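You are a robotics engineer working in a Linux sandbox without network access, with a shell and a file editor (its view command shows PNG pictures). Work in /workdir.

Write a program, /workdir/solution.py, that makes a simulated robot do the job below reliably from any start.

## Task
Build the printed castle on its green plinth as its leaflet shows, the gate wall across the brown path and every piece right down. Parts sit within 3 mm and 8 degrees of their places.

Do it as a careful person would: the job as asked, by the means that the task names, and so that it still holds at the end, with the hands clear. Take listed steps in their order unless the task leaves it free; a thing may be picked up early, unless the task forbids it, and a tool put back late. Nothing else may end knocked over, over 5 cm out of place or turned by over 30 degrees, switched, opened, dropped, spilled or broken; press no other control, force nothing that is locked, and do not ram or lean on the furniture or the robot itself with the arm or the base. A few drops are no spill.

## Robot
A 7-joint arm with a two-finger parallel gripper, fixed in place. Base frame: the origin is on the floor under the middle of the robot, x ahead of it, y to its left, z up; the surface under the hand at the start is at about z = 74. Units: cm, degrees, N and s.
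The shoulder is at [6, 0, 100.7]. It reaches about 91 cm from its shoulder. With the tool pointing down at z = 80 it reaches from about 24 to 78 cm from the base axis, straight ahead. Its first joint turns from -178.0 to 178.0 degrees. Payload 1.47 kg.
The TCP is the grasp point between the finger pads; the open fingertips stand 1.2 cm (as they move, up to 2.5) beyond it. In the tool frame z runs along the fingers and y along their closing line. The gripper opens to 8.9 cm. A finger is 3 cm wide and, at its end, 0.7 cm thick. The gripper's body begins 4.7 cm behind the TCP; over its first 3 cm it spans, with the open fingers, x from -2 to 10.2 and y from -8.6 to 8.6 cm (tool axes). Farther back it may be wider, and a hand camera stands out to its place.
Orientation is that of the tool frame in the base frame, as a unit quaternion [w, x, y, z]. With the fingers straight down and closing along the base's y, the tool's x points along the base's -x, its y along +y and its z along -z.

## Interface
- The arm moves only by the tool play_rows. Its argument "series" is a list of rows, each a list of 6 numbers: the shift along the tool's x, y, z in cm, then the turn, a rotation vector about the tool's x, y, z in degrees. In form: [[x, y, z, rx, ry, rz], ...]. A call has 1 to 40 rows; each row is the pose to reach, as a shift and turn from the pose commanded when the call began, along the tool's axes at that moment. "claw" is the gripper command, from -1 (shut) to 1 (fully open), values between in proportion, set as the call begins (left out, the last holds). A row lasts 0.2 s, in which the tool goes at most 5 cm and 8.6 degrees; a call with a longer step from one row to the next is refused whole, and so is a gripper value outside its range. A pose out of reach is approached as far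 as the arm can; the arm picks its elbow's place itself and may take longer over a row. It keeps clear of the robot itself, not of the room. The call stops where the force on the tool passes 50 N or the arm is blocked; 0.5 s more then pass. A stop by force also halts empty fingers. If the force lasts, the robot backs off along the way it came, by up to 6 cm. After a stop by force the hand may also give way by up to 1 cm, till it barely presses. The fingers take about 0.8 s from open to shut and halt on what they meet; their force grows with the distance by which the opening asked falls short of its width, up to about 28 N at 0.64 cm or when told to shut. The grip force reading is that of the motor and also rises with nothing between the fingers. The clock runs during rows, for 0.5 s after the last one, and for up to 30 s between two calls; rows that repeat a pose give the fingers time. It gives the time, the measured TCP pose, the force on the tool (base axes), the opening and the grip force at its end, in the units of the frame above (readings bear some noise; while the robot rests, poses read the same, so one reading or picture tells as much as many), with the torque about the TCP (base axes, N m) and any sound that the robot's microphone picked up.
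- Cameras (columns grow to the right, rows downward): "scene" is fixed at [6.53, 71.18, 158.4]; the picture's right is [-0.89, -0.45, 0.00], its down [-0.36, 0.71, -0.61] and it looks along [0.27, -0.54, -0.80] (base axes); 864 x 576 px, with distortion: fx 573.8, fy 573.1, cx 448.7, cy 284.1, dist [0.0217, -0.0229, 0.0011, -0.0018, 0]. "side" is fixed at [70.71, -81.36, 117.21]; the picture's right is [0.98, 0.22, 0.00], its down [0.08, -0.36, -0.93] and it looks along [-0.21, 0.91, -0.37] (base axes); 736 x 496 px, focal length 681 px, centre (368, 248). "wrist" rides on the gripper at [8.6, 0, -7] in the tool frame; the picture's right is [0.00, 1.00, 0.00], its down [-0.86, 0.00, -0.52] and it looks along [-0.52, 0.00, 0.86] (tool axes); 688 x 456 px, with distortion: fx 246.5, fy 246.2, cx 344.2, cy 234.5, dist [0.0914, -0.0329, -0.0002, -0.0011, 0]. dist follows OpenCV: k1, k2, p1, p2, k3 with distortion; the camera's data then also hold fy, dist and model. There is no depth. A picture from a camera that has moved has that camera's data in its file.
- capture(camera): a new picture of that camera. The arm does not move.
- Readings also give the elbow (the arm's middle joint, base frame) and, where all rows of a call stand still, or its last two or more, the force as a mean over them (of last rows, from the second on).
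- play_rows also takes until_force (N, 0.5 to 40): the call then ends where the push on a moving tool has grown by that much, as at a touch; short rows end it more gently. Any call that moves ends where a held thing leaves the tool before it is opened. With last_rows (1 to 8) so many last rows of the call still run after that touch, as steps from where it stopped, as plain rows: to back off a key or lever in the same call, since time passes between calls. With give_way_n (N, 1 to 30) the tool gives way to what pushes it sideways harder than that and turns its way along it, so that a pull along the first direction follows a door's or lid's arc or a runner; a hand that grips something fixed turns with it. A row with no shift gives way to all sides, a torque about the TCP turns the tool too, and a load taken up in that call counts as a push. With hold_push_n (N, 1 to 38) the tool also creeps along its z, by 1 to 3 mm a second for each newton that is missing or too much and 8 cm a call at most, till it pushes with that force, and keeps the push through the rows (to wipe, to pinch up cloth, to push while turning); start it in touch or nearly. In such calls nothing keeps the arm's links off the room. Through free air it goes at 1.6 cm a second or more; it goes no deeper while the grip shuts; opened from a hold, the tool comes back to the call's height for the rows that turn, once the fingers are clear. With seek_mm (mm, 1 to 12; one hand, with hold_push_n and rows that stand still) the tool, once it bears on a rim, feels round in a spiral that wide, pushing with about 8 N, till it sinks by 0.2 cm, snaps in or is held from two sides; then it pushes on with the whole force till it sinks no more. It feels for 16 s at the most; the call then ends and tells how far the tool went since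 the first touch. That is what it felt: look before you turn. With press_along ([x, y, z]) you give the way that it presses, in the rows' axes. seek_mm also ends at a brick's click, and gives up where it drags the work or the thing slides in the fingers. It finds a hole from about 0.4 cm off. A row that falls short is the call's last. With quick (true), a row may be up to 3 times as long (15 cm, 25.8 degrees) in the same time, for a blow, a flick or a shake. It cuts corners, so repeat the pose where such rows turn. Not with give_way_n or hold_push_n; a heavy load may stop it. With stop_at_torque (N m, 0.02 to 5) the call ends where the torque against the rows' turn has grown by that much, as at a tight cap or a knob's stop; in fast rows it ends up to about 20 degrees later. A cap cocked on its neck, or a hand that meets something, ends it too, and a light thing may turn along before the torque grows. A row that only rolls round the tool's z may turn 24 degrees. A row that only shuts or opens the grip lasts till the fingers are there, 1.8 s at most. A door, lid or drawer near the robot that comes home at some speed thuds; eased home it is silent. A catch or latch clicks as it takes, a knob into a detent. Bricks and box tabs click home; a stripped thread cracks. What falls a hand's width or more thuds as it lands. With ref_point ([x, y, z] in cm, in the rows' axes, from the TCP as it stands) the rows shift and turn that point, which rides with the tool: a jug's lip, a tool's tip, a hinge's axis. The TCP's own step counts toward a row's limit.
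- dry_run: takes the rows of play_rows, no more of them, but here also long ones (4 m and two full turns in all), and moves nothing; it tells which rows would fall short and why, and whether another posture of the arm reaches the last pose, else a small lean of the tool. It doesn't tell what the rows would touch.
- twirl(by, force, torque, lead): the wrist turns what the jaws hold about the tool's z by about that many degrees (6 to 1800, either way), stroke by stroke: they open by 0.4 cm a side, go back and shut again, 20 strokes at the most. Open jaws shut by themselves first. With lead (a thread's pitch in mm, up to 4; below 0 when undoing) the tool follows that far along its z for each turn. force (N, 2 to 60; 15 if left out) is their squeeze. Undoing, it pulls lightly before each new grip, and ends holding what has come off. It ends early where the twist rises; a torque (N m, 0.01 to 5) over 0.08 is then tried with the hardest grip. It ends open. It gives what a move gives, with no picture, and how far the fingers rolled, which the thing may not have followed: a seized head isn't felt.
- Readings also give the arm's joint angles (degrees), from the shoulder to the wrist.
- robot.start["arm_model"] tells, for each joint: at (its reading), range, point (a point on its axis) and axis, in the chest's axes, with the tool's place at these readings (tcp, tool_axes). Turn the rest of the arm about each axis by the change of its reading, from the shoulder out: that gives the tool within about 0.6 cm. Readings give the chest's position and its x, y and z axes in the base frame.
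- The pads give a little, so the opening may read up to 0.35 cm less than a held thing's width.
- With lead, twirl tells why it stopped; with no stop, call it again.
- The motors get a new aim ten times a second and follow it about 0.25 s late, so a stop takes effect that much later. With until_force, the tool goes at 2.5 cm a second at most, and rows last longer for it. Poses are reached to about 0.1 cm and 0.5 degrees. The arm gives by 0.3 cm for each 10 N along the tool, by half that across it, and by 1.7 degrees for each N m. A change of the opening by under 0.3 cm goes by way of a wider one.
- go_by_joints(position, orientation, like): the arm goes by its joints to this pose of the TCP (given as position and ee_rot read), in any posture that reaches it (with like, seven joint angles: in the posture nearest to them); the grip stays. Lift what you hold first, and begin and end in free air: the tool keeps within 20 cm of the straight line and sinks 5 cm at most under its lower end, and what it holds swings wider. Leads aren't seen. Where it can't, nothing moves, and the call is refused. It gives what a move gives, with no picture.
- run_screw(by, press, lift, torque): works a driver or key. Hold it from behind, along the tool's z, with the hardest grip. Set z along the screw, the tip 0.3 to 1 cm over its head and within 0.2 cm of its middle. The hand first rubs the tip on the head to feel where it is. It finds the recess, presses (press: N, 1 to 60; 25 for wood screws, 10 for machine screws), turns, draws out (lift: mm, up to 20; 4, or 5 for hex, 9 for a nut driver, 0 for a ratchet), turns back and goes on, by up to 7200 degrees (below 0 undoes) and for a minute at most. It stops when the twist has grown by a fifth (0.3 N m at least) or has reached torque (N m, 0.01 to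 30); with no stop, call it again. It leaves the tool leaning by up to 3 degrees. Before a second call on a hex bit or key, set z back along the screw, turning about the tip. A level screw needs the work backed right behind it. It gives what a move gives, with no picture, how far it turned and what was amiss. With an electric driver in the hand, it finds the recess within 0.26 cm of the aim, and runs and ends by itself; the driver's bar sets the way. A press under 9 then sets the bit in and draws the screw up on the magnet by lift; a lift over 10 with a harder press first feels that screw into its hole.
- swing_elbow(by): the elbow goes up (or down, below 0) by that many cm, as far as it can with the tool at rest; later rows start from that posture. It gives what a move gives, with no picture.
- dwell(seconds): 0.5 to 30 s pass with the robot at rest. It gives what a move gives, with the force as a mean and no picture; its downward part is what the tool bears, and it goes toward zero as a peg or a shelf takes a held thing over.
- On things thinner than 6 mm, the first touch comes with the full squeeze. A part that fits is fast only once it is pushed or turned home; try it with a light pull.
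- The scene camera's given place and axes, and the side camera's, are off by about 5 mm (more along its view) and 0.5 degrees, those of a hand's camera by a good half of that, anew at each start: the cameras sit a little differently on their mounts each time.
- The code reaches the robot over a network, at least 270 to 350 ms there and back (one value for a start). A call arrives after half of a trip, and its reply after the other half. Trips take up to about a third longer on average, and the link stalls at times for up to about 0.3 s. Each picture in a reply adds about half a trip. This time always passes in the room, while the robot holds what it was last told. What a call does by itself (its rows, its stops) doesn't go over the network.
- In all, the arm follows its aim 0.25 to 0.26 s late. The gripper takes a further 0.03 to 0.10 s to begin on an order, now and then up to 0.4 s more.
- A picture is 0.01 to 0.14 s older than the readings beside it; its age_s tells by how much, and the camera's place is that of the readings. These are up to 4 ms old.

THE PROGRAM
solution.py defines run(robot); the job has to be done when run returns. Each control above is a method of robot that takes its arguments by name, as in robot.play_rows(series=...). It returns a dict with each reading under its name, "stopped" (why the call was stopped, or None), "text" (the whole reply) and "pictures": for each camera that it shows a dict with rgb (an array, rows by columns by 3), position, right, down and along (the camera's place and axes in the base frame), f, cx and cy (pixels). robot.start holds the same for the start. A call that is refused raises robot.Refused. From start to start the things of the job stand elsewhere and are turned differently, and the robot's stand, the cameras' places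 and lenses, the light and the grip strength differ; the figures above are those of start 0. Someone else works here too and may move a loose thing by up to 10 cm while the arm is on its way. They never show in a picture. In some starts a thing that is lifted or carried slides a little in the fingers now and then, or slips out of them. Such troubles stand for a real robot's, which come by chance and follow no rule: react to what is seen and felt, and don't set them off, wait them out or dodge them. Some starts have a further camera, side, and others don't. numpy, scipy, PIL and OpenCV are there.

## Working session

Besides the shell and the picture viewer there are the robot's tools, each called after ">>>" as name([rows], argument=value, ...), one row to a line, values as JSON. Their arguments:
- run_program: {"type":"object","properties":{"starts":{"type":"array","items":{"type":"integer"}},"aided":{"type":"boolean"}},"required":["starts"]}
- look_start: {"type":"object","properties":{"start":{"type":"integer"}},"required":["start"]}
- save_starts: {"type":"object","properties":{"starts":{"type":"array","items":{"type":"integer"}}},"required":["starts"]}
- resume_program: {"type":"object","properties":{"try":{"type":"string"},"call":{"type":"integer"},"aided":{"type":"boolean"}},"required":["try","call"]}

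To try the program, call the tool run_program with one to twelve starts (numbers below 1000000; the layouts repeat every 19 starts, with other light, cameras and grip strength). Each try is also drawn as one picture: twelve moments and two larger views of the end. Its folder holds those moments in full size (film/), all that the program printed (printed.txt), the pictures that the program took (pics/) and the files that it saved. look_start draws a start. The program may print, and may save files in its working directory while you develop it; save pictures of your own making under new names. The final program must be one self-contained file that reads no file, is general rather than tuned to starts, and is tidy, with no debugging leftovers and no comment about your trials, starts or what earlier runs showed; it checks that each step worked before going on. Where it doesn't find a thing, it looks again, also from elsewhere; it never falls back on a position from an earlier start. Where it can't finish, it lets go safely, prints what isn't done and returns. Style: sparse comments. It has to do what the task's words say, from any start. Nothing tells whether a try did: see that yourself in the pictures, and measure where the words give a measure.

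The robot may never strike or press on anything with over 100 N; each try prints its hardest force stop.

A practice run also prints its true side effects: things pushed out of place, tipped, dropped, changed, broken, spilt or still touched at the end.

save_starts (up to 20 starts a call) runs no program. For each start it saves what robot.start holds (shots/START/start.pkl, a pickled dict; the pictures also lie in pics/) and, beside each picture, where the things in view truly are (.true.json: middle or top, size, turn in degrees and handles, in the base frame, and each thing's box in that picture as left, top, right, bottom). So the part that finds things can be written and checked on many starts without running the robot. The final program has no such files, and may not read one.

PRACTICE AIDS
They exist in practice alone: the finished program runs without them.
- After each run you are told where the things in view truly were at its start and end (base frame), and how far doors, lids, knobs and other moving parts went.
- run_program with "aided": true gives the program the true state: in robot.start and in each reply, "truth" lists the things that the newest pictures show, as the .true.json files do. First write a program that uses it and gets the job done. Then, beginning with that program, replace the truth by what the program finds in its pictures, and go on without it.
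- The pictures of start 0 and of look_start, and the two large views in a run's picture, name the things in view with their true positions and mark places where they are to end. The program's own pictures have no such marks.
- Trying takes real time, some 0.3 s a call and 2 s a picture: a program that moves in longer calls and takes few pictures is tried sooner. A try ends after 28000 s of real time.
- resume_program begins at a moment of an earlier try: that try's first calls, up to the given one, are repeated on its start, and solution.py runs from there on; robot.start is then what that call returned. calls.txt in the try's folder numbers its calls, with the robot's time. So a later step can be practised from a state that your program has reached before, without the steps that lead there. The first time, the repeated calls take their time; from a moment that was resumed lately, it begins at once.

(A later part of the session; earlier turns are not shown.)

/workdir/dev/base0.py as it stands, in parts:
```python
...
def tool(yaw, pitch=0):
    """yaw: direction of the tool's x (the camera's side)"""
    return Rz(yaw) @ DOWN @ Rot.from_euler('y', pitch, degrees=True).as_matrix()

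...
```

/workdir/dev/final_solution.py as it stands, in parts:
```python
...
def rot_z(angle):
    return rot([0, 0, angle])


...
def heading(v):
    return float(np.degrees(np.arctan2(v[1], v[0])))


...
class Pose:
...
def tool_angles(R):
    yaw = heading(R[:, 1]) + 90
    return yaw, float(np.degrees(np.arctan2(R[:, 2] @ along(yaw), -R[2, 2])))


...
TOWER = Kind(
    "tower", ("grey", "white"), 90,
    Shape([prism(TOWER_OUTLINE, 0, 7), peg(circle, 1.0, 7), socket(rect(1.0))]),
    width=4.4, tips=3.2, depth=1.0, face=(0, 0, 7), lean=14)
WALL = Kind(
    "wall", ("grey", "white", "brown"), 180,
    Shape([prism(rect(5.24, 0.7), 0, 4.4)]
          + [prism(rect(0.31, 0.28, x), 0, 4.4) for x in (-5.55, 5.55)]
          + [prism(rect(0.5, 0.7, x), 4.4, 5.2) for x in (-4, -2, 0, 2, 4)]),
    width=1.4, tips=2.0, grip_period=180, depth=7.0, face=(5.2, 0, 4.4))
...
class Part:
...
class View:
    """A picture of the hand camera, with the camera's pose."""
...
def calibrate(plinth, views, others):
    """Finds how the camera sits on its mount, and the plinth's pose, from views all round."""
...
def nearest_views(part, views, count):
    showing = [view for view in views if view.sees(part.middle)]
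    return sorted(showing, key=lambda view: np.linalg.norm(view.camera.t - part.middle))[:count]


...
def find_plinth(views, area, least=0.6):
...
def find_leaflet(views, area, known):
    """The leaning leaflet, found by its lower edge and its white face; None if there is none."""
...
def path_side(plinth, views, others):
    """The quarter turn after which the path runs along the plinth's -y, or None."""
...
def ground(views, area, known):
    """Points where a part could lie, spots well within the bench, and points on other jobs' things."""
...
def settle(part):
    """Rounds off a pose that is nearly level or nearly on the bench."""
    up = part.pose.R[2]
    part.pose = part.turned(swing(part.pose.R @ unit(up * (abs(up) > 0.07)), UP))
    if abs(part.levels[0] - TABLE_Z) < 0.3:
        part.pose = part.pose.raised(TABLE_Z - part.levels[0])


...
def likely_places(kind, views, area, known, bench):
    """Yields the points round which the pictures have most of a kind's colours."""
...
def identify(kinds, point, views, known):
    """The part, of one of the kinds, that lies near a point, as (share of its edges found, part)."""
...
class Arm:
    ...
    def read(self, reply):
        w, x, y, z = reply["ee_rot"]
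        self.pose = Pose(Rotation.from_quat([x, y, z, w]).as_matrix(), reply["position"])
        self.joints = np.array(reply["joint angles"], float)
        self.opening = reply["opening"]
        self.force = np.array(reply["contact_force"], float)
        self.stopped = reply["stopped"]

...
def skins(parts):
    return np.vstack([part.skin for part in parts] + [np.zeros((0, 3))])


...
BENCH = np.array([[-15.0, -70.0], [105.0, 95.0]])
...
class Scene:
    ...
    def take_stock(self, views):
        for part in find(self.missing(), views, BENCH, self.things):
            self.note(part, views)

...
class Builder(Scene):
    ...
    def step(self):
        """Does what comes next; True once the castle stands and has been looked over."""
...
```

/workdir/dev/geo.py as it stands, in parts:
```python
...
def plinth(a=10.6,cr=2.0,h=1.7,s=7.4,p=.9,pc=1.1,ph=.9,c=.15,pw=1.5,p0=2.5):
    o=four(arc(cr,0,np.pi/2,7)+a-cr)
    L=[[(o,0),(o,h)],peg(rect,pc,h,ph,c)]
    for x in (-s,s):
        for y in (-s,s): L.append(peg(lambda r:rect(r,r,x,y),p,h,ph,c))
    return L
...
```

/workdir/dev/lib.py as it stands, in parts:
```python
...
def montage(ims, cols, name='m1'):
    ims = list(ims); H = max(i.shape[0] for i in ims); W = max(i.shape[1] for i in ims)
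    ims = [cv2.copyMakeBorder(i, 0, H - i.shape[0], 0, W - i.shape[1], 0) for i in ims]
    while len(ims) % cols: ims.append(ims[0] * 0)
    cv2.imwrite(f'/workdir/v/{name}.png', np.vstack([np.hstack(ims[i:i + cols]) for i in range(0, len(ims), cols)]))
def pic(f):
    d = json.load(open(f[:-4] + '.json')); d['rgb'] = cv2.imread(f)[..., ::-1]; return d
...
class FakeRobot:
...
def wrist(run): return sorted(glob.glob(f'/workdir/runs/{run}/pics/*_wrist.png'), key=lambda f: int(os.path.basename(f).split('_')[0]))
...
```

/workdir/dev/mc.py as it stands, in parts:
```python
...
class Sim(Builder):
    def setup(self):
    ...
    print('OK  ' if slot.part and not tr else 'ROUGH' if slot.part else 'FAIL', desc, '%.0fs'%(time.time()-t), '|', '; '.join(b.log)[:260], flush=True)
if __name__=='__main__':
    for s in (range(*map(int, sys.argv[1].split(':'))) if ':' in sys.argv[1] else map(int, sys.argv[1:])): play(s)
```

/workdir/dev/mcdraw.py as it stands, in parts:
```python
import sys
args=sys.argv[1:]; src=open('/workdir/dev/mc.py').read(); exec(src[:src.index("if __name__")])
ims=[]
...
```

View /workdir/v/m1.png

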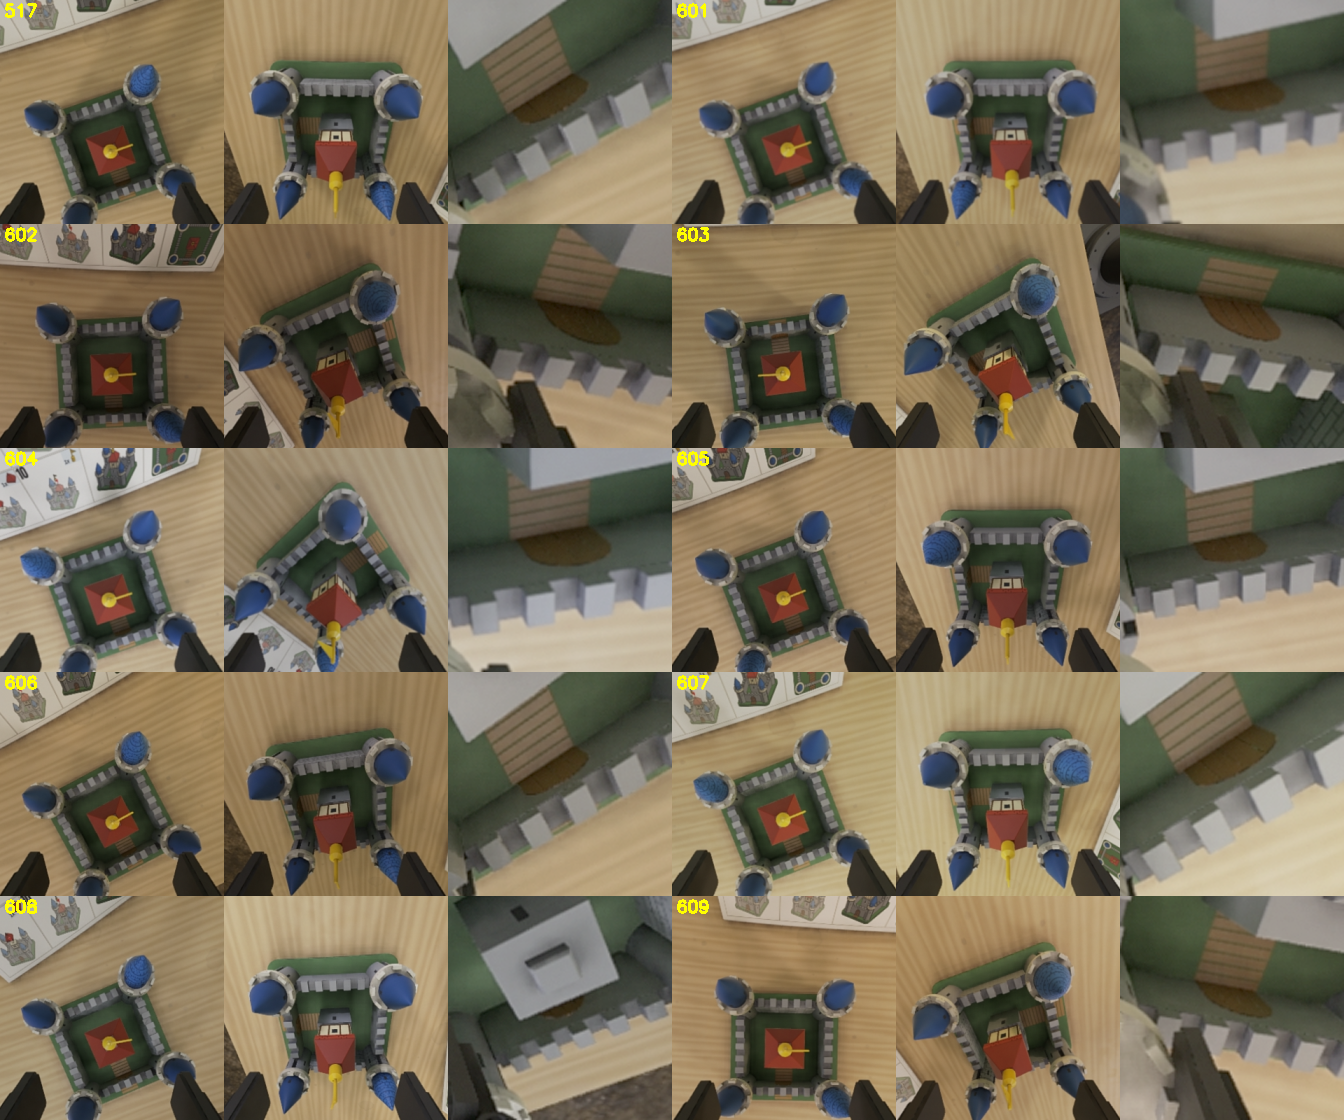

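```bash
cd /workdir; cat > /tmp/s607.py <<'E'
src=open('/workdir/dev/mc.py').read(); exec(src[:src.index("if __name__")])
fs = wrist('044_start607')
b = Sim(FakeRobot(607))
views = [View(pic(f), 8.87, Pose()) for f in fs[1:18]]
b.plinth = find_plinth(views, BENCH)
b.mount,_ = calibrate(b.plinth, views, [])
b.fixed = [find_leaflet(views, BENCH, [b.plinth])]
b.planner.tall = skins(b.fixed)
b.take_stock(views)
b.plinth.pose = b.plinth.pose * Pose(rot_z(path_side(b.plinth, nearest_views(b.plinth, views, 8), b.things)))
b.bench, b.spots, b.planner.clutter = ground(views, BENCH, b.things)
b.loose=[p for p in b.loose if p.kind not in (TOWER,WALL)]
for s in b.slots[:7]: s.part=Part(s.kind, b.plinth.pose*s.pose)
base=list(b.loose); b.setup()
for idx,pt in (((80,84),[69,-1,75]),((88,92),[67,9,75]),((96,100),[67,9,75]),((104,108),None),((112,116),None),((120,124),None)):
    vs=[View(pic(f),8.87,b.mount) for f in fs[idx[0]:idx[1]]]
    b.loose=list(base)
    if pt is None: pt=next(likely_places(WALL,vs,np.array([[40.,-20],[85,20]]),b.things,b.bench))
    edges,part=identify([WALL],np.array(pt,float),vs,b.things); settle(part)
    print(idx, round(edges,2), part.middle, 'up', part.pose.R[2], 'axis', round(heading(part.pose.R[:,0])))
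    b.loose.append(part); b.checked=list(b.loose); b.log=[]; b.doubts=[]; b.held=None; b.arm.pose=vs[-1].tool
    try: b.step()
    except Trouble as e: b.log.append('!'+str(e))
    print('    ', b.log, b.arm.pose.t, np.round(tool_angles(b.arm.pose.R)))
    b.slots[7].part=None
E
python3 /tmp/s607.py; for i in $(seq 124 140); do :; done; python3 - <<'E'
exec(open('/workdir/dev/lib.py').read())
fs = wrist('044_start607')
for i,f in enumerate(fs[124:150],124):
    v = View(pic(f), 8.87, Pose())
    print(i, v.tool.t.round(0), np.round(tool_angles(v.tool.R)), end=' | ' if i%3 else '\n')
E
```

```text
124 [57. -1. 91.] [-10. -42.] | 125 [58. -1. 80.] [ -8. -42.] | 126 [58. -1. 80.] [ -8. -42.]
127 [56. -1. 80.] [80. 48.] | 128 [55.  3. 90.] [110.  -0.] | 129 [53. -1. 97.] [-1. 30.]
130 [61. -1. 90.] [-1.  0.] | 131 [55. -5. 90.] [250.  -0.] | 132 [ 77. -18.  89.] [-88.  45.]
133 [ 74. -23.  91.] [-18.  30.] | 134 [ 74. -28.  89.] [52. 45.] | 135 [58.  2. 84.] [80. -0.]
136 [58.  2. 78.] [80. -0.] | 137 [58.  2. 78.] [80. -0.] | 138 [47. 19. 91.] [-40.   0.]
139 [47. 19. 87.] [-40.   0.] | 140 [47. 19. 91.] [-40.   0.] | 141 [87. 21. 87.] [26. 40.]
142 [87. 21. 80.] [26. 40.] | 143 [87. 21. 80.] [26. 40.] | 144 [73. 17. 82.] [40. 40.]
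145 [74. 17. 86.] [40. -0.] | 146 [74. 17. 80.] [40.  0.] | 147 [74. 18. 80.] [40.  0.]
148 [52. 26. 92.] [50. -0.] | 149 [52. 25. 83.] [50.  0.] | Traceback (most recent call last):
  File "/tmp/s607.py", line 19, in <module>
    edges,part=identify([WALL],np.array(pt,float),vs,b.things); settle(part)
                                                                ~~~~~~^^^^^^
  File "/workdir/dev/src/d_tumbled.py", line 50, in settle
    up = part.pose.R[2]
         ^^^^^^^^^
AttributeError: 'NoneType' object has no attribute 'pose'
```

```bash
cd /workdir; python3 - <<'E'
exec(open('/workdir/dev/lib.py').read())
fs = wrist('044_start607'); ims=[]
for i in (79,81,82,84,86,87,90,94,95,98,102,103,106,110,111,114,118,119,122,124,126,127,130,135):
    im = cv2.resize(cv2.imread(fs[i]), None, fx=.45, fy=.45, interpolation=cv2.INTER_AREA)
    cv2.putText(im, str(i), (4,16), 0, .55, (0,255,255), 2); ims.append(im)
montage(ims,4)
E
```

```text
(no output)
```

View /workdir/v/m1.png

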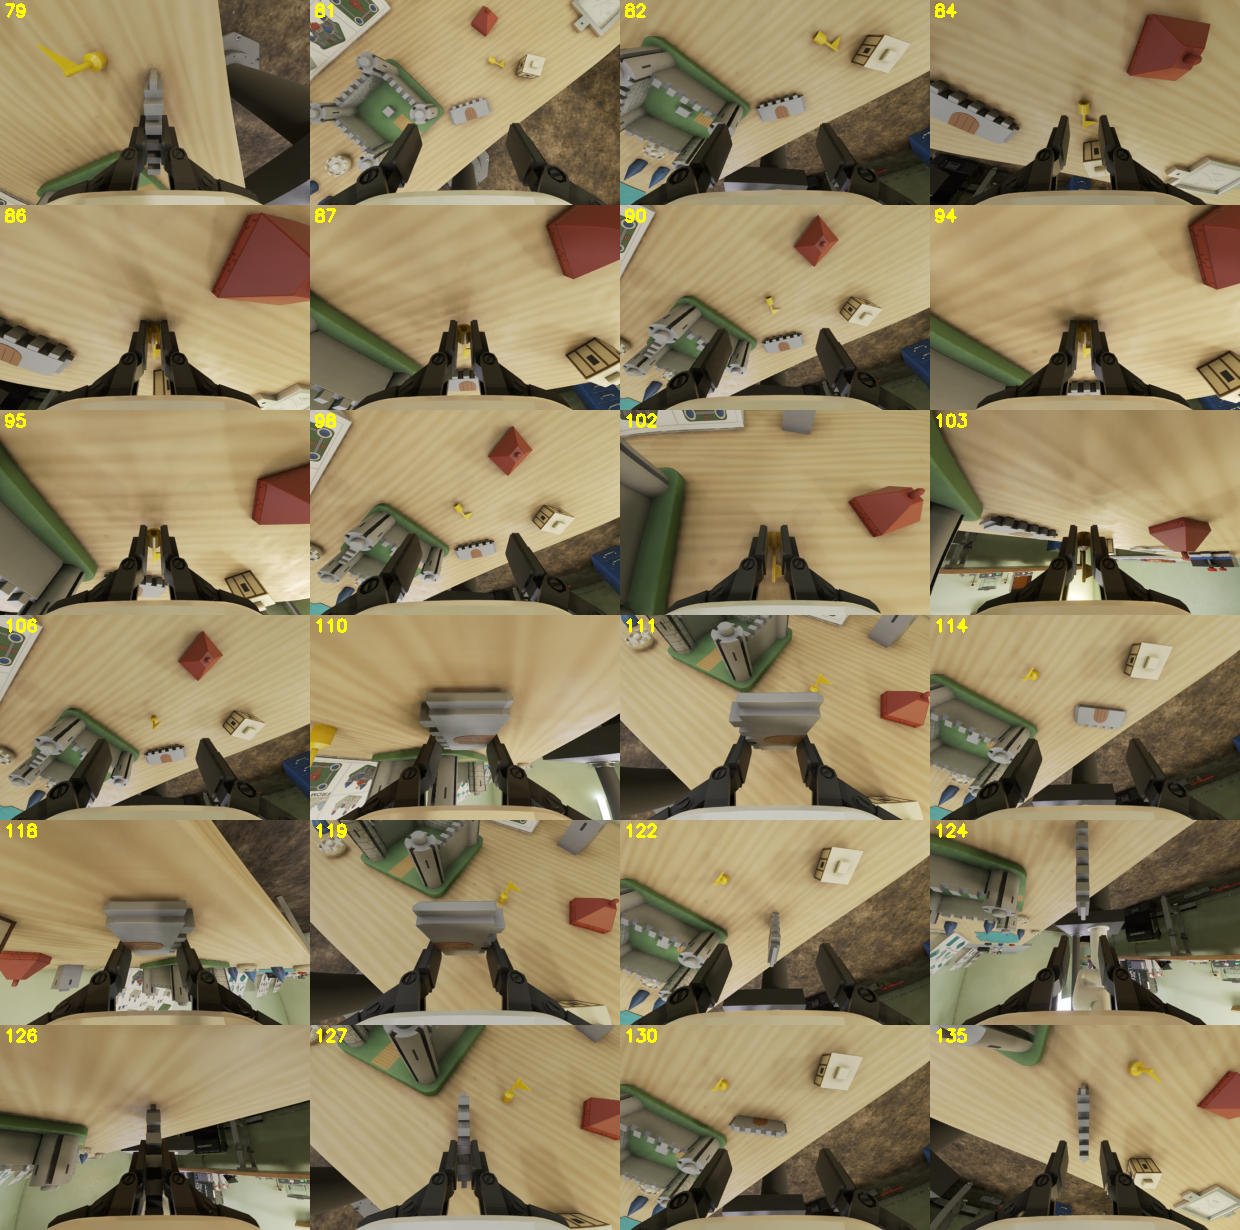

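>>> run_program(starts=[610,611,612,613,614,615,616,617,618,619,620,621])

```text
start 610: the program ran to its end; ended at 1021 s after 532 calls; force stops 0; side effects: none; picture: runs/045_start610/film.png
truly, at the start (base frame, cm): castle plinth middle [52.5, 19.5, 75.3], turned -44.0 degrees; round tower middle [45.5, 3.9, 77.9], turned 124.0 degrees; tower battlement middle [21.6, 24.1, 75.2], turned -171.0 degrees; pointed turret middle [29.8, 50.7, 77.0], turned 46.0 degrees; round tower middle [32.6, 22.8, 77.9], turned -111.0 degrees; tower battlement middle [11.7, 38.3, 75.2], turned -7.0 degrees; pointed turret middle [47.3, 36.1, 77.0], turned 16.0 degrees; round tower middle [16.7, 47.0, 77.9], turned -157.0 degrees; tower battlement middle [43.5, 46.9, 75.2], turned 16.0 degrees; pointed turret middle [52.1, 61.9, 77.0], turned 13.0 degrees; round tower middle [56.9, 36.0, 77.9], turned -136.0 degrees; tower battlement middle [39.2, 33.2, 75.2], turned -58.0 degrees; pointed turret middle [45.3, 56.5, 77.0], turned -45.0 degrees; plain wall middle [64.0, -0.5, 76.6], turned -22.0 degrees; plain wall middle [67.9, 6.7, 76.6], turned -40.0 degrees; plain wall middle [78.7, 9.6, 76.6], turned -126.0 degrees
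truly, at the end (base frame, cm): castle plinth middle [52.5, 19.5, 75.3], turned -44.0 degrees; round tower middle [63.1, 19.7, 79.5], turned 136.0 degrees; tower battlement middle [42.0, 19.4, 83.8], turned 136.0 degrees; pointed turret middle [42.0, 19.4, 87.1], turned 46.0 degrees; round tower middle [41.9, 19.3, 79.5], turned -44.0 degrees; tower battlement middle [52.8, 8.9, 83.8], turned -89.0 degrees; pointed turret middle [63.1, 19.7, 87.1], turned -44.0 degrees; round tower middle [52.7, 8.9, 79.5], turned -134.0 degrees; tower battlement middle [52.4, 30.1, 83.8], turned 1.0 degrees; pointed turret middle [52.8, 8.9, 87.1], turned -44.0 degrees; round tower middle [52.3, 30.1, 79.5], turned -44.0 degrees; tower battlement middle [63.1, 19.7, 83.8], turned -89.0 degrees; pointed turret middle [52.4, 30.1, 87.1], turned -44.0 degrees; plain wall middle [47.2, 24.8, 78.2], turned 46.0 degrees; plain wall middle [57.8, 24.8, 78.2], turned -44.0 degrees; plain wall middle [58.0, 14.4, 78.2], turned -134.0 degrees
The battlement has slipped out of the fingers.
The turret has slipped out of the fingers.
The castle stands.

start 611: the program ran to its end; ended at 1254 s after 630 calls; force stops 0; side effects: none; picture: runs/045_start611/film.png
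truly, at the start (base frame, cm): castle plinth middle [40.0, 5.2, 75.3], turned -93.0 degrees; round tower middle [23.1, -0.4, 77.9], turned 149.0 degrees; tower battlement middle [28.8, 23.6, 75.2], turned -103.0 degrees; pointed turret middle [23.7, 16.3, 77.0], turned 153.0 degrees; round tower middle [35.1, 52.9, 77.9], turned -46.0 degrees; tower battlement middle [62.1, 35.7, 75.2], turned -112.0 degrees; pointed turret middle [23.4, 50.3, 77.0], turned -129.0 degrees; round tower middle [48.9, 37.5, 77.9], turned -59.0 degrees; tower battlement middle [31.4, 42.4, 75.2], turned 75.0 degrees; pointed turret middle [59.3, 43.8, 77.0], turned -172.0 degrees; round tower middle [42.2, 22.2, 77.9], turned 100.0 degrees; tower battlement middle [44.1, 45.9, 75.2], turned -134.0 degrees; pointed turret middle [33.6, 31.2, 77.0], turned 21.0 degrees; plain wall middle [33.4, -16.6, 76.6], turned -70.0 degrees; plain wall middle [40.4, -14.4, 76.6], turned -83.0 degrees; plain wall middle [55.0, -16.4, 76.6], turned -132.0 degrees
truly, at the end (base frame, cm): castle plinth middle [40.0, 5.2, 75.3], turned -93.0 degrees; round tower middle [32.9, 13.0, 79.5], turned 177.0 degrees; tower battlement middle [47.2, -2.7, 83.8], turned 178.0 degrees; pointed turret middle [47.9, 12.3, 87.1], turned 87.0 degrees; round tower middle [32.2, -1.9, 79.5], turned 177.0 degrees; tower battlement middle [32.9, 13.0, 83.7], turned -94.0 degrees; pointed turret middle [32.2, -1.9, 87.1], turned 177.0 degrees; round tower middle [47.9, 12.3, 79.5], turned -93.0 degrees; tower battlement middle [47.9, 12.3, 83.8], turned 42.0 degrees; pointed turret middle [33.0, 13.0, 87.1], turned 178.0 degrees; round tower middle [47.2, -2.7, 79.5], turned 87.0 degrees; tower battlement middle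 [32.2, -1.9, 83.8], turned 177.0 degrees; pointed turret middle [47.2, -2.6, 87.1], turned -3.0 degrees; plain wall middle [47.5, 4.8, 78.2], turned 87.0 degrees; plain wall middle [39.7, -2.3, 78.2], turned -3.0 degrees; plain wall middle [40.5, 12.7, 78.2], turned 177.0 degrees
The tower has slipped out of the fingers.
The tower has slipped out of the fingers.
The tower has slipped out of the fingers.
Setback: the keep wasn't where it had been.
The battlement has slipped out of the fingers.
Setback: the fingers didn't get round the battlement.
Setback: the fingers didn't get round the battlement.
The castle stands.

start 612: the program ran to its end; ended at 996 s after 507 calls; force stops 0; side effects: none; picture: runs/045_start612/film.png
truly, at the start (base frame, cm): castle plinth middle [59.8, 25.8, 75.3], turned -45.0 degrees; round tower middle [46.5, 37.6, 77.9], turned -18.0 degrees; tower battlement middle [36.9, 29.6, 75.2], turned -72.0 degrees; pointed turret middle [41.1, 21.2, 77.0], turned 158.0 degrees; round tower middle [29.6, 35.8, 77.9], turned 160.0 degrees; tower battlement middle [67.8, 43.2, 75.2], turned 112.0 degrees; pointed turret middle [34.8, 53.2, 77.0], turned 158.0 degrees; round tower middle [53.2, 64.2, 77.9], turned 150.0 degrees; tower battlement middle [41.0, 44.0, 75.2], turned -55.0 degrees; pointed turret middle [24.7, 42.0, 77.0], turned -95.0 degrees; round tower middle [57.0, 46.1, 77.9], turned 168.0 degrees; tower battlement middle [51.4, 53.7, 75.2], turned -142.0 degrees; pointed turret middle [24.3, 57.0, 77.0], turned -40.0 degrees; plain wall middle [70.2, 6.5, 76.6], turned 135.0 degrees; plain wall middle [73.5, 11.0, 76.6], turned -50.0 degrees; plain wall middle [88.9, 17.7, 76.6], turned -59.0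 degrees
truly, at the end (base frame, cm): castle plinth middle [59.8, 25.8, 75.3], turned -45.0 degrees; round tower middle [70.4, 25.8, 79.5], turned 45.0 degrees; tower battlement middle [70.4, 25.8, 83.8], turned -90.0 degrees; pointed turret middle [70.4, 25.8, 87.1], turned -137.0 degrees; round tower middle [49.2, 25.8, 79.5], turned -135.0 degrees; tower battlement middle [59.8, 15.2, 83.8], turned -45.0 degrees; pointed turret middle [59.9, 36.4, 87.1], turned 134.0 degrees; round tower middle [59.8, 15.2, 79.5], turned -136.0 degrees; tower battlement middle [59.9, 36.4, 83.7], turned -90.0 degrees; pointed turret middle [49.3, 25.8, 87.1], turned -134.0 degrees; round tower middle [59.8, 36.4, 79.5], turned -135.0 degrees; tower battlement middle [49.3, 25.8, 83.8], turned 180.0 degrees; pointed turret middle [59.9, 15.2, 87.1], turned -136.0 degrees; plain wall middle [54.6, 31.1, 78.2], turned -135.0 degrees; plain wall middle [65.2, 31.1, 78.2], turned -45.0 degrees; plain wall middle [65.2, 20.5, 78.2], turned 45.0 degrees
The tower has slipped out of the fingers.
The wall has slipped out of the fingers.
The castle stands.

start 613: the program ran to its end; ended at 839 s after 430 calls; force stops 0; side effects: none; picture: runs/045_start613/film.png
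truly, at the start (base frame, cm): castle plinth middle [55.5, 1.0, 75.3], turned -90.0 degrees; round tower middle [45.6, 41.2, 77.9], turned -178.0 degrees; tower battlement middle [38.5, 26.9, 75.2], turned -91.0 degrees; pointed turret middle [39.0, 43.6, 77.0], turned 63.0 degrees; round tower middle [46.2, 21.6, 77.9], turned -96.0 degrees; tower battlement middle [59.4, 26.5, 75.2], turned -89.0 degrees; pointed turret middle [60.9, 19.0, 77.0], turned 69.0 degrees; round tower middle [64.0, 40.0, 77.9], turned 133.0 degrees; tower battlement middle [38.3, 16.0, 75.2], turned -168.0 degrees; pointed turret middle [54.4, 16.8, 77.0], turned 140.0 degrees; round tower middle [68.3, 19.1, 77.9], turned 172.0 degrees; tower battlement middle [80.5, 29.2, 75.2], turned 22.0 degrees; pointed turret middle [70.2, 29.9, 77.0], turned -67.0 degrees; plain wall middle [43.7, -28.3, 76.6], turned -4.0 degrees; plain wall middle [50.4, -14.3, 76.6], turned 26.0 degrees; plain wall middle [69.8, -16.8, 76.6], turned -114.0 degrees
truly, at the end (base frame, cm): castle plinth middle [55.5, 1.0, 75.3], turned -90.0 degrees; round tower middle [48.0, -6.4, 79.5], turned 180.0 degrees; tower battlement middle [48.1, 8.6, 83.8], turned -135.0 degrees; pointed turret middle [48.1, -6.4, 87.1], turned 0.0 degrees; round tower middle [63.0, 8.5, 79.5], turned -90.0 degrees; tower battlement middle [63.1, 8.6, 83.8], turned -135.0 degrees; pointed turret middle [63.1, -6.4, 87.1], turned 0.0 degrees; round tower middle [48.0, 8.6, 79.5], turned 90.0 degrees; tower battlement middle [63.1, -6.4, 83.8], turned 180.0 degrees; pointed turret middle [63.1, 8.6, 87.1], turned 90.0 degrees; round tower middle [63.0, -6.4, 79.5], turned -180.0 degrees; tower battlement middle [48.1, -6.4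, 83.8], turned 0.0 degrees; pointed turret middle [48.1, 8.6, 87.1], turned -90.0 degrees; plain wall middle [55.6, 8.6, 78.2], turned 0.0 degrees; plain wall middle [55.6, -6.4, 78.2], turned -180.0 degrees; plain wall middle [63.0, 1.1, 78.2], turned -90.0 degrees
The castle stands.

start 614: the program ran to its end; ended at 1007 s after 508 calls; force stops 0; side effects: none; picture: runs/045_start614/film.png
truly, at the start (base frame, cm): castle plinth middle [55.5, 11.0, 75.3], turned -90.0 degrees; round tower middle [74.0, 38.0, 77.9], turned -73.0 degrees; tower battlement middle [64.8, 36.7, 75.2], turned -98.0 degrees; pointed turret middle [68.4, 26.8, 77.0], turned 72.0 degrees; round tower middle [38.0, 15.2, 77.9], turned -141.0 degrees; tower battlement middle [45.4, 52.4, 75.2], turned 79.0 degrees; pointed turret middle [70.6, 47.4, 77.0], turned 75.0 degrees; round tower middle [39.8, 39.3, 77.9], turned -61.0 degrees; tower battlement middle [53.8, 38.4, 75.2], turned 161.0 degrees; pointed turret middle [38.4, 22.7, 77.0], turned -37.0 degrees; round tower middle [56.0, 27.9, 77.9], turned -163.0 degrees; tower battlement middle [70.5, 8.4, 75.2], turned -91.0 degrees; pointed turret middle [54.7, 47.0, 77.0], turned 129.0 degrees; plain wall middle [38.8, -0.3, 76.6], turned -107.0 degrees; plain wall middle [54.0, -16.2, 76.6], turned -47.0 degrees; plain wall middle [61.5, -12.6, 76.6], turned -83.0 degrees
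truly, at the end (base frame, cm): castle plinth middle [55.5, 11.0, 75.3], turned -90.0 degrees; round tower middle [48.0, 3.6, 79.5], turned -90.0 degrees; tower battlement middle [48.1, 3.6, 83.8], turned -179.0 degrees; pointed turret middle [63.1, 18.6, 87.1], turned 90.0 degrees; round tower middle [63.0, 18.6, 79.5], turned -180.0 degrees; tower battlement middle [48.1, 18.6, 83.8], turned 89.0 degrees; pointed turret middle [48.1, 3.6, 87.1], turned 90.0 degrees; round tower middle [48.0, 18.5, 79.5], turned -90.0 degrees; tower battlement middle [63.1, 18.6, 83.8], turned 135.0 degrees; pointed turret middle [63.1, 3.6, 87.1], turned -89.0 degrees; round tower middle [63.0, 3.6, 79.5], turned -180.0 degrees; tower battlement middle [63.1, 3.6, 83.8], turned -90.0 degrees; pointed turret middle [48.1, 18.6, 87.1], turned 90.0 degrees; plain wall middle [63.1, 11.1, 78.2], turned -90.0 degrees; plain wall middle [55.6, 18.5, 78.2], turned 0.0 degrees; plain wall middle [55.6, 3.6, 78.2], turned 0.0 degrees
The battlement has slipped out of the fingers.
Setback: the turret wasn't where it had been.
The storey has slipped out of the fingers.
The castle stands.

start 615: the program ran to its end; ended at 961 s after 497 calls; force stops 0; side effects: none; picture: runs/045_start615/film.png
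truly, at the start (base frame, cm): castle plinth middle [56.2, 29.3, 75.3], turned -45.0 degrees; round tower middle [37.3, 53.9, 77.9], turned 33.0 degrees; tower battlement middle [29.6, 37.4, 75.2], turned 53.0 degrees; pointed turret middle [34.6, 43.7, 77.0], turned -2.0 degrees; round tower middle [17.9, 50.2, 77.9], turned -171.0 degrees; tower battlement middle [28.4, 66.6, 75.2], turned -95.0 degrees; pointed turret middle [38.8, 24.1, 77.0], turned 112.0 degrees; round tower middle [48.9, 49.0, 77.9], turned 28.0 degrees; tower battlement middle [41.8, 38.3, 75.2], turned -92.0 degrees; pointed turret middle [26.3, 54.1, 77.0], turned 8.0 degrees; round tower middle [39.9, 75.0, 77.9], turned 42.0 degrees; tower battlement middle [54.9, 62.5, 75.2], turned -152.0 degrees; pointed turret middle [41.6, 59.9, 77.0], turned 2.0 degrees; plain wall middle [64.9, 10.4, 76.6], turned -40.0 degrees; plain wall middle [69.4, 11.4, 76.6], turned -41.0 degrees; plain wall middle [77.8, 25.6, 76.6], turned 174.0 degrees
truly, at the end (base frame, cm): castle plinth middle [56.2, 29.3, 75.3], turned -45.0 degrees; round tower middle [56.3, 40.0, 79.5], turned 45.0 degrees; tower battlement middle [56.3, 40.0, 83.8], turned 45.0 degrees; pointed turret middle [66.9, 29.4, 87.1], turned -43.0 degrees; round tower middle [45.7, 29.3, 79.5], turned -135.0 degrees; tower battlement middle [45.7, 29.4, 83.8], turned -90.0 degrees; pointed turret middle [56.4, 40.0, 87.1], turned 45.0 degrees; round tower middle [66.9, 29.3, 79.5], turned 45.0 degrees; tower battlement middle [66.9, 29.3, 83.8], turned -180.0 degrees; pointed turret middle [56.3, 18.8, 87.1], turned -45.0 degrees; round tower middle [56.3, 18.8, 79.5], turned 45.0 degrees; tower battlement middle [56.3, 18.8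, 83.8], turned -180.0 degrees; pointed turret middle [45.7, 29.4, 87.1], turned -46.0 degrees; plain wall middle [51.0, 34.7, 78.2], turned 45.0 degrees; plain wall middle [61.6, 24.1, 78.2], turned 45.0 degrees; plain wall middle [61.6, 34.6, 78.2], turned 135.0 degrees
The battlement has slipped out of the fingers.
The turret has slipped out of the fingers.
The castle stands.

start 616: the program ran to its end; ended at 620 s after 327 calls; force stops 0; side effects: none; picture: runs/045_start616/film.png
truly, at the start (base frame, cm): castle plinth middle [41.1, 34.5, 75.3], turned -39.0 degrees; round tower middle [16.5, 38.2, 77.9], turned 118.0 degrees; tower battlement middle [11.8, 44.3, 75.2], turned -45.0 degrees; pointed turret middle [1.5, 47.3, 77.0], turned 161.0 degrees; round tower middle [34.4, 71.8, 77.9], turned -103.0 degrees; tower battlement middle [9.2, 52.4, 75.2], turned 150.0 degrees; pointed turret middle [6.6, 62.3, 77.0], turned -69.0 degrees; round tower middle [17.9, 68.8, 77.9], turned -124.0 degrees; tower battlement middle [24.2, 43.6, 75.2], turned -32.0 degrees; pointed turret middle [29.4, 23.4, 77.0], turned -86.0 degrees; round tower middle [31.6, 50.4, 77.9], turned 69.0 degrees; tower battlement middle [26.8, 56.1, 75.2], turned -51.0 degrees; pointed turret middle [17.6, 59.5, 77.0], turned -158.0 degrees; plain wall middle [56.9, 20.9, 76.6], turned -37.0 degrees; plain wall middle [61.2, 5.6, 76.6], turned -121.0 degrees; plain wall middle [61.4, 25.4, 76.6], turned 155.0 degrees
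truly, at the end (base frame, cm): castle plinth middle [41.1, 34.5, 75.3], turned -39.0 degrees; round tower middle [40.0, 45.1, 79.5], turned 141.0 degrees; tower battlement middle [11.8, 44.3, 75.2], turned -45.0 degrees; pointed turret middle [1.5, 47.3, 77.0], turned 161.0 degrees; round tower middle [42.2, 24.0, 79.5], turned -129.0 degrees; tower battlement middle [9.2, 52.4, 75.2], turned 150.0 degrees; pointed turret middle [6.6, 62.3, 77.0], turned -69.0 degrees; round tower middle [30.5, 33.4, 79.5], turned -128.0 degrees; tower battlement middle [24.2, 43.6, 75.2], turned -32.0 degrees; pointed turret middle [29.4, 23.4, 77.0], turned -86.0 degrees; round tower middle [51.7, 35.6, 79.5], turned 51.0 degrees; tower battlement middle [26.8, 56.1, 75.2], turned -51.0 degrees; pointed turret middle [17.6, 59.5, 77.0], turned -158.0 degrees; plain wall middle [45.9, 40.4, 78.2], turned -39.0 degrees; plain wall middle [47.0, 29.8, 78.2], turned -129.0 degrees; plain wall middle [35.3, 39.3, 78.2], turned -129.0 degrees
Setback: the keep wasn't where it had been.
Setback: the fingers didn't get round the keep.
Setback: the fingers didn't get round the keep.
Setback: the fingers didn't get round the keep.
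Setback: the fingers didn't get round the keep.
Setback: the fingers didn't get round the keep.
Not in place: keep, battlement, battlement, battlement, battlement, turret, turret, turret, turret, storey, roof, flag.

start 617: the program ran to its end; ended at 857 s after 431 calls; force stops 0; side effects: none; picture: runs/045_start617/film.png
truly, at the start (base frame, cm): castle plinth middle [49.1, 29.3, 75.3], turned -45.0 degrees; round tower middle [25.4, 31.4, 77.9], turned 86.0 degrees; tower battlement middle [4.8, 51.9, 75.2], turned 99.0 degrees; pointed turret middle [32.0, 25.8, 77.0], turned -168.0 degrees; round tower middle [40.5, 55.1, 77.9], turned -103.0 degrees; tower battlement middle [28.0, 62.4, 75.2], turned -145.0 degrees; pointed turret middle [48.0, 65.0, 77.0], turned -85.0 degrees; round tower middle [15.4, 42.1, 77.9], turned -2.0 degrees; tower battlement middle [35.5, 48.3, 75.2], turned -38.0 degrees; pointed turret middle [19.0, 49.8, 77.0], turned -56.0 degrees; round tower middle [60.0, 44.3, 77.9], turned 176.0 degrees; tower battlement middle [27.6, 42.2, 75.2], turned 58.0 degrees; pointed turret middle [35.3, 37.8, 77.0], turned -66.0 degrees; plain wall middle [57.4, 0.7, 76.6], turned -111.0 degrees; plain wall middle [61.0, 13.0, 76.6], turned -69.0 degrees; plain wall middle [71.5, 22.2, 76.6], turned -100.0 degrees
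truly, at the end (base frame, cm): castle plinth middle [49.1, 29.3, 75.3], turned -45.0 degrees; round tower middle [49.2, 40.0, 79.5], turned 135.0 degrees; tower battlement middle [49.2, 18.8, 83.8], turned 45.0 degrees; pointed turret middle [49.3, 40.0, 87.1], turned 45.0 degrees; round tower middle [38.6, 29.3, 79.5], turned -45.0 degrees; tower battlement middle [38.6, 29.4, 83.8], turned -180.0 degrees; pointed turret middle [49.3, 18.8, 87.1], turned -135.0 degrees; round tower middle [49.2, 18.7, 79.5], turned 45.0 degrees; tower battlement middle [59.9, 29.3, 83.8], turned -90.0 degrees; pointed turret middle [38.7, 29.4, 87.1], turned -46.0 degrees; round tower middle [59.8, 29.3, 79.5], turned -135.0 degrees; tower battlement middle [49.2, 40.0, 83.8], turned 0.0 degrees; pointed turret middle [59.9, 29.3, 87.1], turned -136.0 degrees; plain wall middle [54.6, 24.1, 78.2], turned -135.0 degrees; plain wall middle [54.6, 34.6, 78.2], turned -45.0 degrees; plain wall middle [43.9, 34.7, 78.2], turned -135.0 degrees
The castle stands.

start 618: the program ran to its end; ended at 842 s after 441 calls; force stops 0; side effects: none; picture: runs/045_start618/film.png
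truly, at the start (base frame, cm): castle plinth middle [49.1, 29.3, 75.3], turned -45.0 degrees; round tower middle [35.5, 21.1, 77.9], turned 178.0 degrees; tower battlement middle [35.2, 56.1, 75.2], turned 20.0 degrees; pointed turret middle [48.7, 55.7, 77.0], turned -79.0 degrees; round tower middle [21.2, 36.7, 77.9], turned -94.0 degrees; tower battlement middle [28.9, 32.2, 75.2], turned 179.0 degrees; pointed turret middle [15.2, 41.3, 77.0], turned 166.0 degrees; round tower middle [64.2, 39.5, 77.9], turned -64.0 degrees; tower battlement middle [26.1, 62.2, 75.2], turned -47.0 degrees; pointed turret middle [55.3, 48.3, 77.0], turned -139.0 degrees; round tower middle [29.2, 46.7, 77.9], turned 4.0 degrees; tower battlement middle [46.3, 70.2, 75.2], turned -55.0 degrees; pointed turret middle [22.4, 56.0, 77.0], turned 122.0 degrees; plain wall middle [60.2, 10.5, 76.6], turned -34.0 degrees; plain wall middle [65.9, 15.1, 76.6], turned -20.0 degrees; plain wall middle [71.2, 20.2, 76.6], turned -55.0 degrees
truly, at the end (base frame, cm): castle plinth middle [49.1, 29.3, 75.3], turned -45.0 degrees; round tower middle [59.8, 29.3, 79.5], turned -135.0 degrees; tower battlement middle [49.2, 40.0, 83.8], turned 0.0 degrees; pointed turret middle [49.3, 40.0, 87.1], turned -135.0 degrees; round tower middle [49.2, 18.8, 79.5], turned -45.0 degrees; tower battlement middle [59.8, 29.3, 83.8], turned -180.0 degrees; pointed turret middle [38.7, 29.4, 87.1], turned 135.0 degrees; round tower middle [49.2, 40.0, 79.5], turned -45.0 degrees; tower battlement middle [38.6, 29.4, 83.8], turned -90.0 degrees; pointed turret middle [59.9, 29.3, 87.1], turned -135.0 degrees; round tower middle [38.6, 29.3, 79.5], turned 45.0 degrees; tower battlement middle [49.2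, 18.8, 83.8], turned -90.0 degrees; pointed turret middle [49.2, 18.8, 87.1], turned 45.0 degrees; plain wall middle [54.6, 34.6, 78.2], turned -45.0 degrees; plain wall middle [44.0, 34.7, 78.2], turned 45.0 degrees; plain wall middle [54.5, 24.1, 78.2], turned 45.0 degrees
The castle stands.

start 619: the program ran to its end; ended at 895 s after 474 calls; force stops 0; side effects: none; picture: runs/045_start619/film.png
truly, at the start (base frame, cm): castle plinth middle [50.2, 30.8, 75.3], turned -41.0 degrees; round tower middle [28.7, 32.4, 77.9], turned -164.0 degrees; tower battlement middle [46.3, 11.6, 75.2], turned 125.0 degrees; pointed turret middle [21.0, 44.6, 77.0], turned -27.0 degrees; round tower middle [33.9, 23.1, 77.9], turned -152.0 degrees; tower battlement middle [45.3, 54.5, 75.2], turned 39.0 degrees; pointed turret middle [34.7, 53.3, 77.0], turned -54.0 degrees; round tower middle [10.9, 40.8, 77.9], turned -49.0 degrees; tower battlement middle [25.4, 67.5, 75.2], turned -173.0 degrees; pointed turret middle [6.0, 48.7, 77.0], turned 93.0 degrees; round tower middle [31.6, 41.7, 77.9], turned -64.0 degrees; tower battlement middle [22.3, 36.5, 75.2], turned -135.0 degrees; pointed turret middle [27.5, 47.5, 77.0], turned 122.0 degrees; plain wall middle [57.5, 11.2, 76.6], turned -38.0 degrees; plain wall middle [66.6, 13.4, 76.6], turned -71.0 degrees; plain wall middle [69.6, 25.0, 76.6], turned -1.0 degrees
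truly, at the end (base frame, cm): castle plinth middle [50.2, 30.8, 75.3], turned -41.0 degrees; round tower middle [49.5, 41.3, 79.5], turned -132.0 degrees; tower battlement middle [60.9, 31.5, 83.8], turned 139.0 degrees; pointed turret middle [39.7, 30.1, 87.1], turned -41.0 degrees; round tower middle [60.8, 31.5, 79.5], turned -131.0 degrees; tower battlement middle [49.5, 41.4, 83.8], turned 49.0 degrees; pointed turret middle [60.8, 31.5, 87.1], turned -41.0 degrees; round tower middle [50.9, 20.2, 79.5], turned -42.0 degrees; tower battlement middle [51.0, 20.2, 83.8], turned 139.0 degrees; pointed turret middle [51.0, 20.2, 87.1], turned 50.0 degrees; round tower middle [39.7, 30.1, 79.5], turned -41.0 degrees; tower battlement middle [39.7, 30.1, 83.8], turned -176.0 degrees; pointed turret middle [49.5, 41.4, 87.1], turned 139.0 degrees; plain wall middle [44.6, 35.7, 78.2], turned 48.0 degrees; plain wall middle [55.9, 25.9, 78.2], turned 49.0 degrees; plain wall middle [55.2, 36.4, 78.2], turned -41.0 degrees
The wall has slipped out of the fingers.
The castle stands.

start 620: the program ran to its end; ended at 958 s after 471 calls; force stops 0; side effects: none; picture: runs/045_start620/film.png
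truly, at the start (base frame, cm): castle plinth middle [56.0, 22.8, 75.3], turned -45.0 degrees; round tower middle [36.3, 48.2, 77.9], turned 0.0 degrees; tower battlement middle [46.3, 8.3, 75.2], turned -128.0 degrees; pointed turret middle [21.6, 51.4, 77.0], turned -108.0 degrees; round tower middle [49.5, 57.6, 77.9], turned 72.0 degrees; tower battlement middle [33.4, 35.5, 75.2], turned -94.0 degrees; pointed turret middle [20.2, 40.9, 77.0], turned -19.0 degrees; round tower middle [40.9, 15.9, 77.9], turned 175.0 degrees; tower battlement middle [29.5, 43.5, 75.2], turned 42.0 degrees; pointed turret middle [37.4, 25.5, 77.0], turned 108.0 degrees; round tower middle [44.4, 38.3, 77.9], turned 62.0 degrees; tower battlement middle [39.4, 61.9, 75.2], turned -180.0 degrees; pointed turret middle [69.4, 33.5, 77.0], turned 58.0 degrees; plain wall middle [65.9, -2.0, 76.6], turned -21.0 degrees; plain wall middle [70.8, 8.0, 76.6], turned -59.0 degrees; plain wall middle [78.1, 15.2, 76.6], turned -42.0 degrees
truly, at the end (base frame, cm): castle plinth middle [56.0, 22.8, 75.3], turned -45.0 degrees; round tower middle [45.5, 22.9, 79.5], turned 45.0 degrees; tower battlement middle [66.7, 22.8, 83.8], turned 180.0 degrees; pointed turret middle [56.1, 12.3, 87.1], turned -135.0 degrees; round tower middle [56.0, 12.2, 79.5], turned 135.0 degrees; tower battlement middle [56.2, 33.4, 83.8], turned -135.0 degrees; pointed turret middle [45.5, 22.9, 87.1], turned -46.0 degrees; round tower middle [66.7, 22.8, 79.5], turned -136.0 degrees; tower battlement middle [45.5, 22.9, 83.8], turned 0.0 degrees; pointed turret middle [66.7, 22.8, 87.1], turned 45.0 degrees; round tower middle [56.2, 33.4, 79.5], turned 45.0 degrees; tower battlement middle [56.0,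 12.3, 83.8], turned 135.0 degrees; pointed turret middle [56.2, 33.4, 87.1], turned 134.0 degrees; plain wall middle [50.8, 28.2, 78.2], turned 45.0 degrees; plain wall middle [61.4, 28.1, 78.2], turned -45.0 degrees; plain wall middle [61.4, 17.6, 78.2], turned 44.0 degrees
Setback: the keep wasn't where it had been.
The castle stands.

start 621: the program ran to its end; ended at 851 s after 435 calls; force stops 0; side effects: none; picture: runs/045_start621/film.png
truly, at the start (base frame, cm): castle plinth middle [40.3, 35.3, 75.3], turned -42.0 degrees; round tower middle [32.8, 12.4, 77.9], turned -144.0 degrees; tower battlement middle [23.6, 27.9, 75.2], turned 18.0 degrees; pointed turret middle [10.0, 66.0, 77.0], turned 178.0 degrees; round tower middle [27.6, 46.9, 77.9], turned -112.0 degrees; tower battlement middle [36.5, 57.3, 75.2], turned -87.0 degrees; pointed turret middle [19.6, 36.3, 77.0], turned 67.0 degrees; round tower middle [31.3, 70.1, 77.9], turned -57.0 degrees; tower battlement middle [17.4, 55.3, 75.2], turned -66.0 degrees; pointed turret middle [9.6, 40.9, 77.0], turned -40.0 degrees; round tower middle [24.4, 72.7, 77.9], turned -124.0 degrees; tower battlement middle [4.8, 46.2, 75.2], turned -110.0 degrees; pointed turret middle [27.9, 62.5, 77.0], turned -49.0 degrees; plain wall middle [45.9, 13.8, 76.6], turned -45.0 degrees; plain wall middle [53.5, 22.7, 76.6], turned 73.0 degrees; plain wall middle [64.6, 23.2, 76.6], turned 63.0 degrees
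truly, at the end (base frame, cm): castle plinth middle [40.3, 35.3, 75.3], turned -42.0 degrees; round tower middle [39.7, 45.9, 79.5], turned -132.0 degrees; tower battlement middle [50.9, 36.0, 83.8], turned 48.0 degrees; pointed turret middle [41.0, 24.8, 87.1], turned 135.0 degrees; round tower middle [50.9, 35.9, 79.5], turned -41.0 degrees; tower battlement middle [39.8, 45.9, 83.8], turned -132.0 degrees; pointed turret middle [51.0, 36.0, 87.1], turned 49.0 degrees; round tower middle [29.7, 34.7, 79.5], turned -132.0 degrees; tower battlement middle [29.8, 34.7, 83.8], turned -87.0 degrees; pointed turret middle [29.8, 34.8, 87.1], turned -42.0 degrees; round tower middle [40.9, 24.8, 79.5], turned -132.0 degrees; tower battlement middle [40.9, 24.8, 83.8], turned -176.0 degrees; pointed turret middle [39.8, 45.9, 87.1], turned -42.0 degrees; plain wall middle [34.8, 40.3, 78.2], turned 48.0 degrees; plain wall middle [45.3, 40.8, 78.2], turned -42.0 degrees; plain wall middle [45.9, 30.4, 78.2], turned 48.0 degrees
The castle stands.
```

```bash
cd /workdir; python3 - <<'E'
exec(open('/workdir/dev/lib.py').read())
fs = wrist('045_start616'); ims=[]
for i in range(len(fs)-36,len(fs)):
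    v = View(pic(fs[i]), 8.87, Pose())
    print(i, os.path.basename(fs[i])[:3], v.tool.t.round(1), np.round(tool_angles(v.tool.R)), end=' | ' if i%2 else '\n')
for i in range(len(fs)-36,len(fs)-12):
    im = cv2.resize(cv2.imread(fs[i]), None, fx=.45, fy=.45, interpolation=cv2.INTER_AREA)
    cv2.putText(im, str(i), (4,16), 0, .55, (0,255,255), 2); ims.append(im)
montage(ims,4)
E
tail -110 runs/045_start616/calls.txt | awk '{printf "%s %s %s | ", $1,$2,substr($4,1,4)} END {print ""}'
```

```text
73 251 [40.5 38.9 88.2] [100.  -0.] | 74 254 [36.9 33.8 88.3] [194.  -0.]
75 258 [49.7 50.6 93.3] [118.   0.] | 76 261 [48.  46.3 92.8] [48. 30.]
77 264 [52.1 48.  93.4] [-22.  -0.] | 78 269 [ 35.  -26.  105.9] [-42.  10.]
79 272 [ 43.1 -11.3 105.9] [-17.  10.] | 80 275 [ 44.5   5.3 105.9] [ 8. 10.]
81 278 [ 38.7  21.4 106.1] [33. 10.] | 82 282 [ 26.7  33.2 105.9] [58. 10.]
83 286 [ 10.7  39.  106. ] [83. 10.] | 84 289 [ -5.9  36.9 105.8] [108.  10.]
85 293 [ -7.3  58.6 106.1] [103.  31.] | 86 296 [ 10.3  59.9 106.1] [86. 31.]
87 299 [ 28.4  55.5 106.1] [68. 31.] | 88 303 [ 44.1  46.  105.9] [51. 31.]
89 306 [ 56.1  32.7 105.8] [33. 31.] | 90 309 [ 64.   16.2 106.1] [15. 31.]
91 312 [ 66.1  -2.2 106. ] [-2. 31.] | 92 315 [ 62.5 -20.1 105.9] [-20.  31.]
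93 319 [ 53.8 -36.1 106.2] [-37.  31.] | 94 324 [85.3 35.7 86.4] [38. 50.]
95 328 [80.1 33.8 89.3] [25. 45.] | 96 330 [80.  33.7 89.2] [24. 45.]
97 334 [84.3 36.4 86.8] [ 9. 50.] | 98 340 [79.9 33.8 89.1] [24. 45.]
99 342 [79.8 33.6 89.2] [24. 45.] | 100 345 [84.5 36.3 86.9] [11. 50.]
101 350 [80.1 33.8 89.3] [25. 45.] | 102 352 [80.1 33.6 89.2] [24. 45.]
103 355 [84.1 33.6 86.4] [43. 50.] | 104 359 [80.7 33.5 89.2] [24. 45.]
105 362 [80.7 33.4 89.2] [24. 45.] | 106 365 [85.1 36.  86.8] [13. 50.]
107 369 [80.8 33.6 89.2] [24. 45.] | 108 371 [80.7 33.5 89.2] [24. 45.]
218 440.0 capt | 219 441.8 play | 220 444.7 play | 221 445.1 capt | 222 446.9 play | 223 449.9 play | 224 450.3 capt | 225 460.5 play | 226 467.0 play | 227 468.8 swin | 228 469.2 capt | 229 471.7 play | 230 473.5 play | 231 473.9 capt | 232 475.6 play | 233 477.4 play | 234 477.8 capt | 235 479.6 play | 236 482.2 play | 237 482.6 capt | 238 484.3 play | 239 486.2 play | 240 486.6 capt | 241 488.3 play | 242 489.9 play | 243 491.5 swin | 244 491.9 capt | 245 493.7 play | 246 495.4 play | 247 495.8 capt | 248 498.3 play | 249 500.1 play | 250 501.3 swin | 251 501.7 capt | 252 504.2 play | 253 505.9 play | 254 506.3 capt | 255 508.0 play | 256 509.7 play | 257 510.0 capt | 258 511.8 play | 259 513.5 play | 260 513.9 capt | 261 515.6 play | 262 517.4 play | 263 517.8 capt | 264 520.2 play | 265 522.1 play | 266 522.6 capt | 267 524.5 play | 268 526.2 play | 269 526.6 capt | 270 528.3 play | 271 529.9 play | 272 530.4 capt | 273 532.2 play | 274 534.0 play | 275 535.1 swin | 276 535.6 capt | 277 540.7 play | 278 546.9 play | 279 549.0 play | 280 549.5 capt | 281 551.6 play | 282 553.1 play | 283 555.0 play | 284 555.4 capt | 285 557.1 play | 286 557.5 capt | 287 560.9 play | 288 562.2 play | 289 563.6 swin | 290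 564.0 capt | 291 565.5 play | 292 566.9 play | 293 568.5 play | 294 570.4 play | 295 570.8 capt | 296 572.5 play | 297 572.8 capt | 298 576.5 play | 299 577.9 play | 300 578.2 capt | 301 579.7 play | 302 581.3 play | 303 582.8 play | 304 584.5 play | 305 584.9 capt | 306 586.5 play | 307 586.9 capt | 308 590.8 play | 309 592.1 play | 310 592.5 capt | 311 596.4 play | 312 597.9 play | 313 599.8 play | 314 600.2 capt | 315 601.9 play | 316 602.3 capt | 317 606.2 play | 318 607.5 play | 319 607.9 capt | 320 609.5 play | 321 611.0 play | 322 612.7 play | 323 613.1 capt | 324 614.7 play | 325 615.1 capt | 326 616.9 play | 327 620.0 play | 
```

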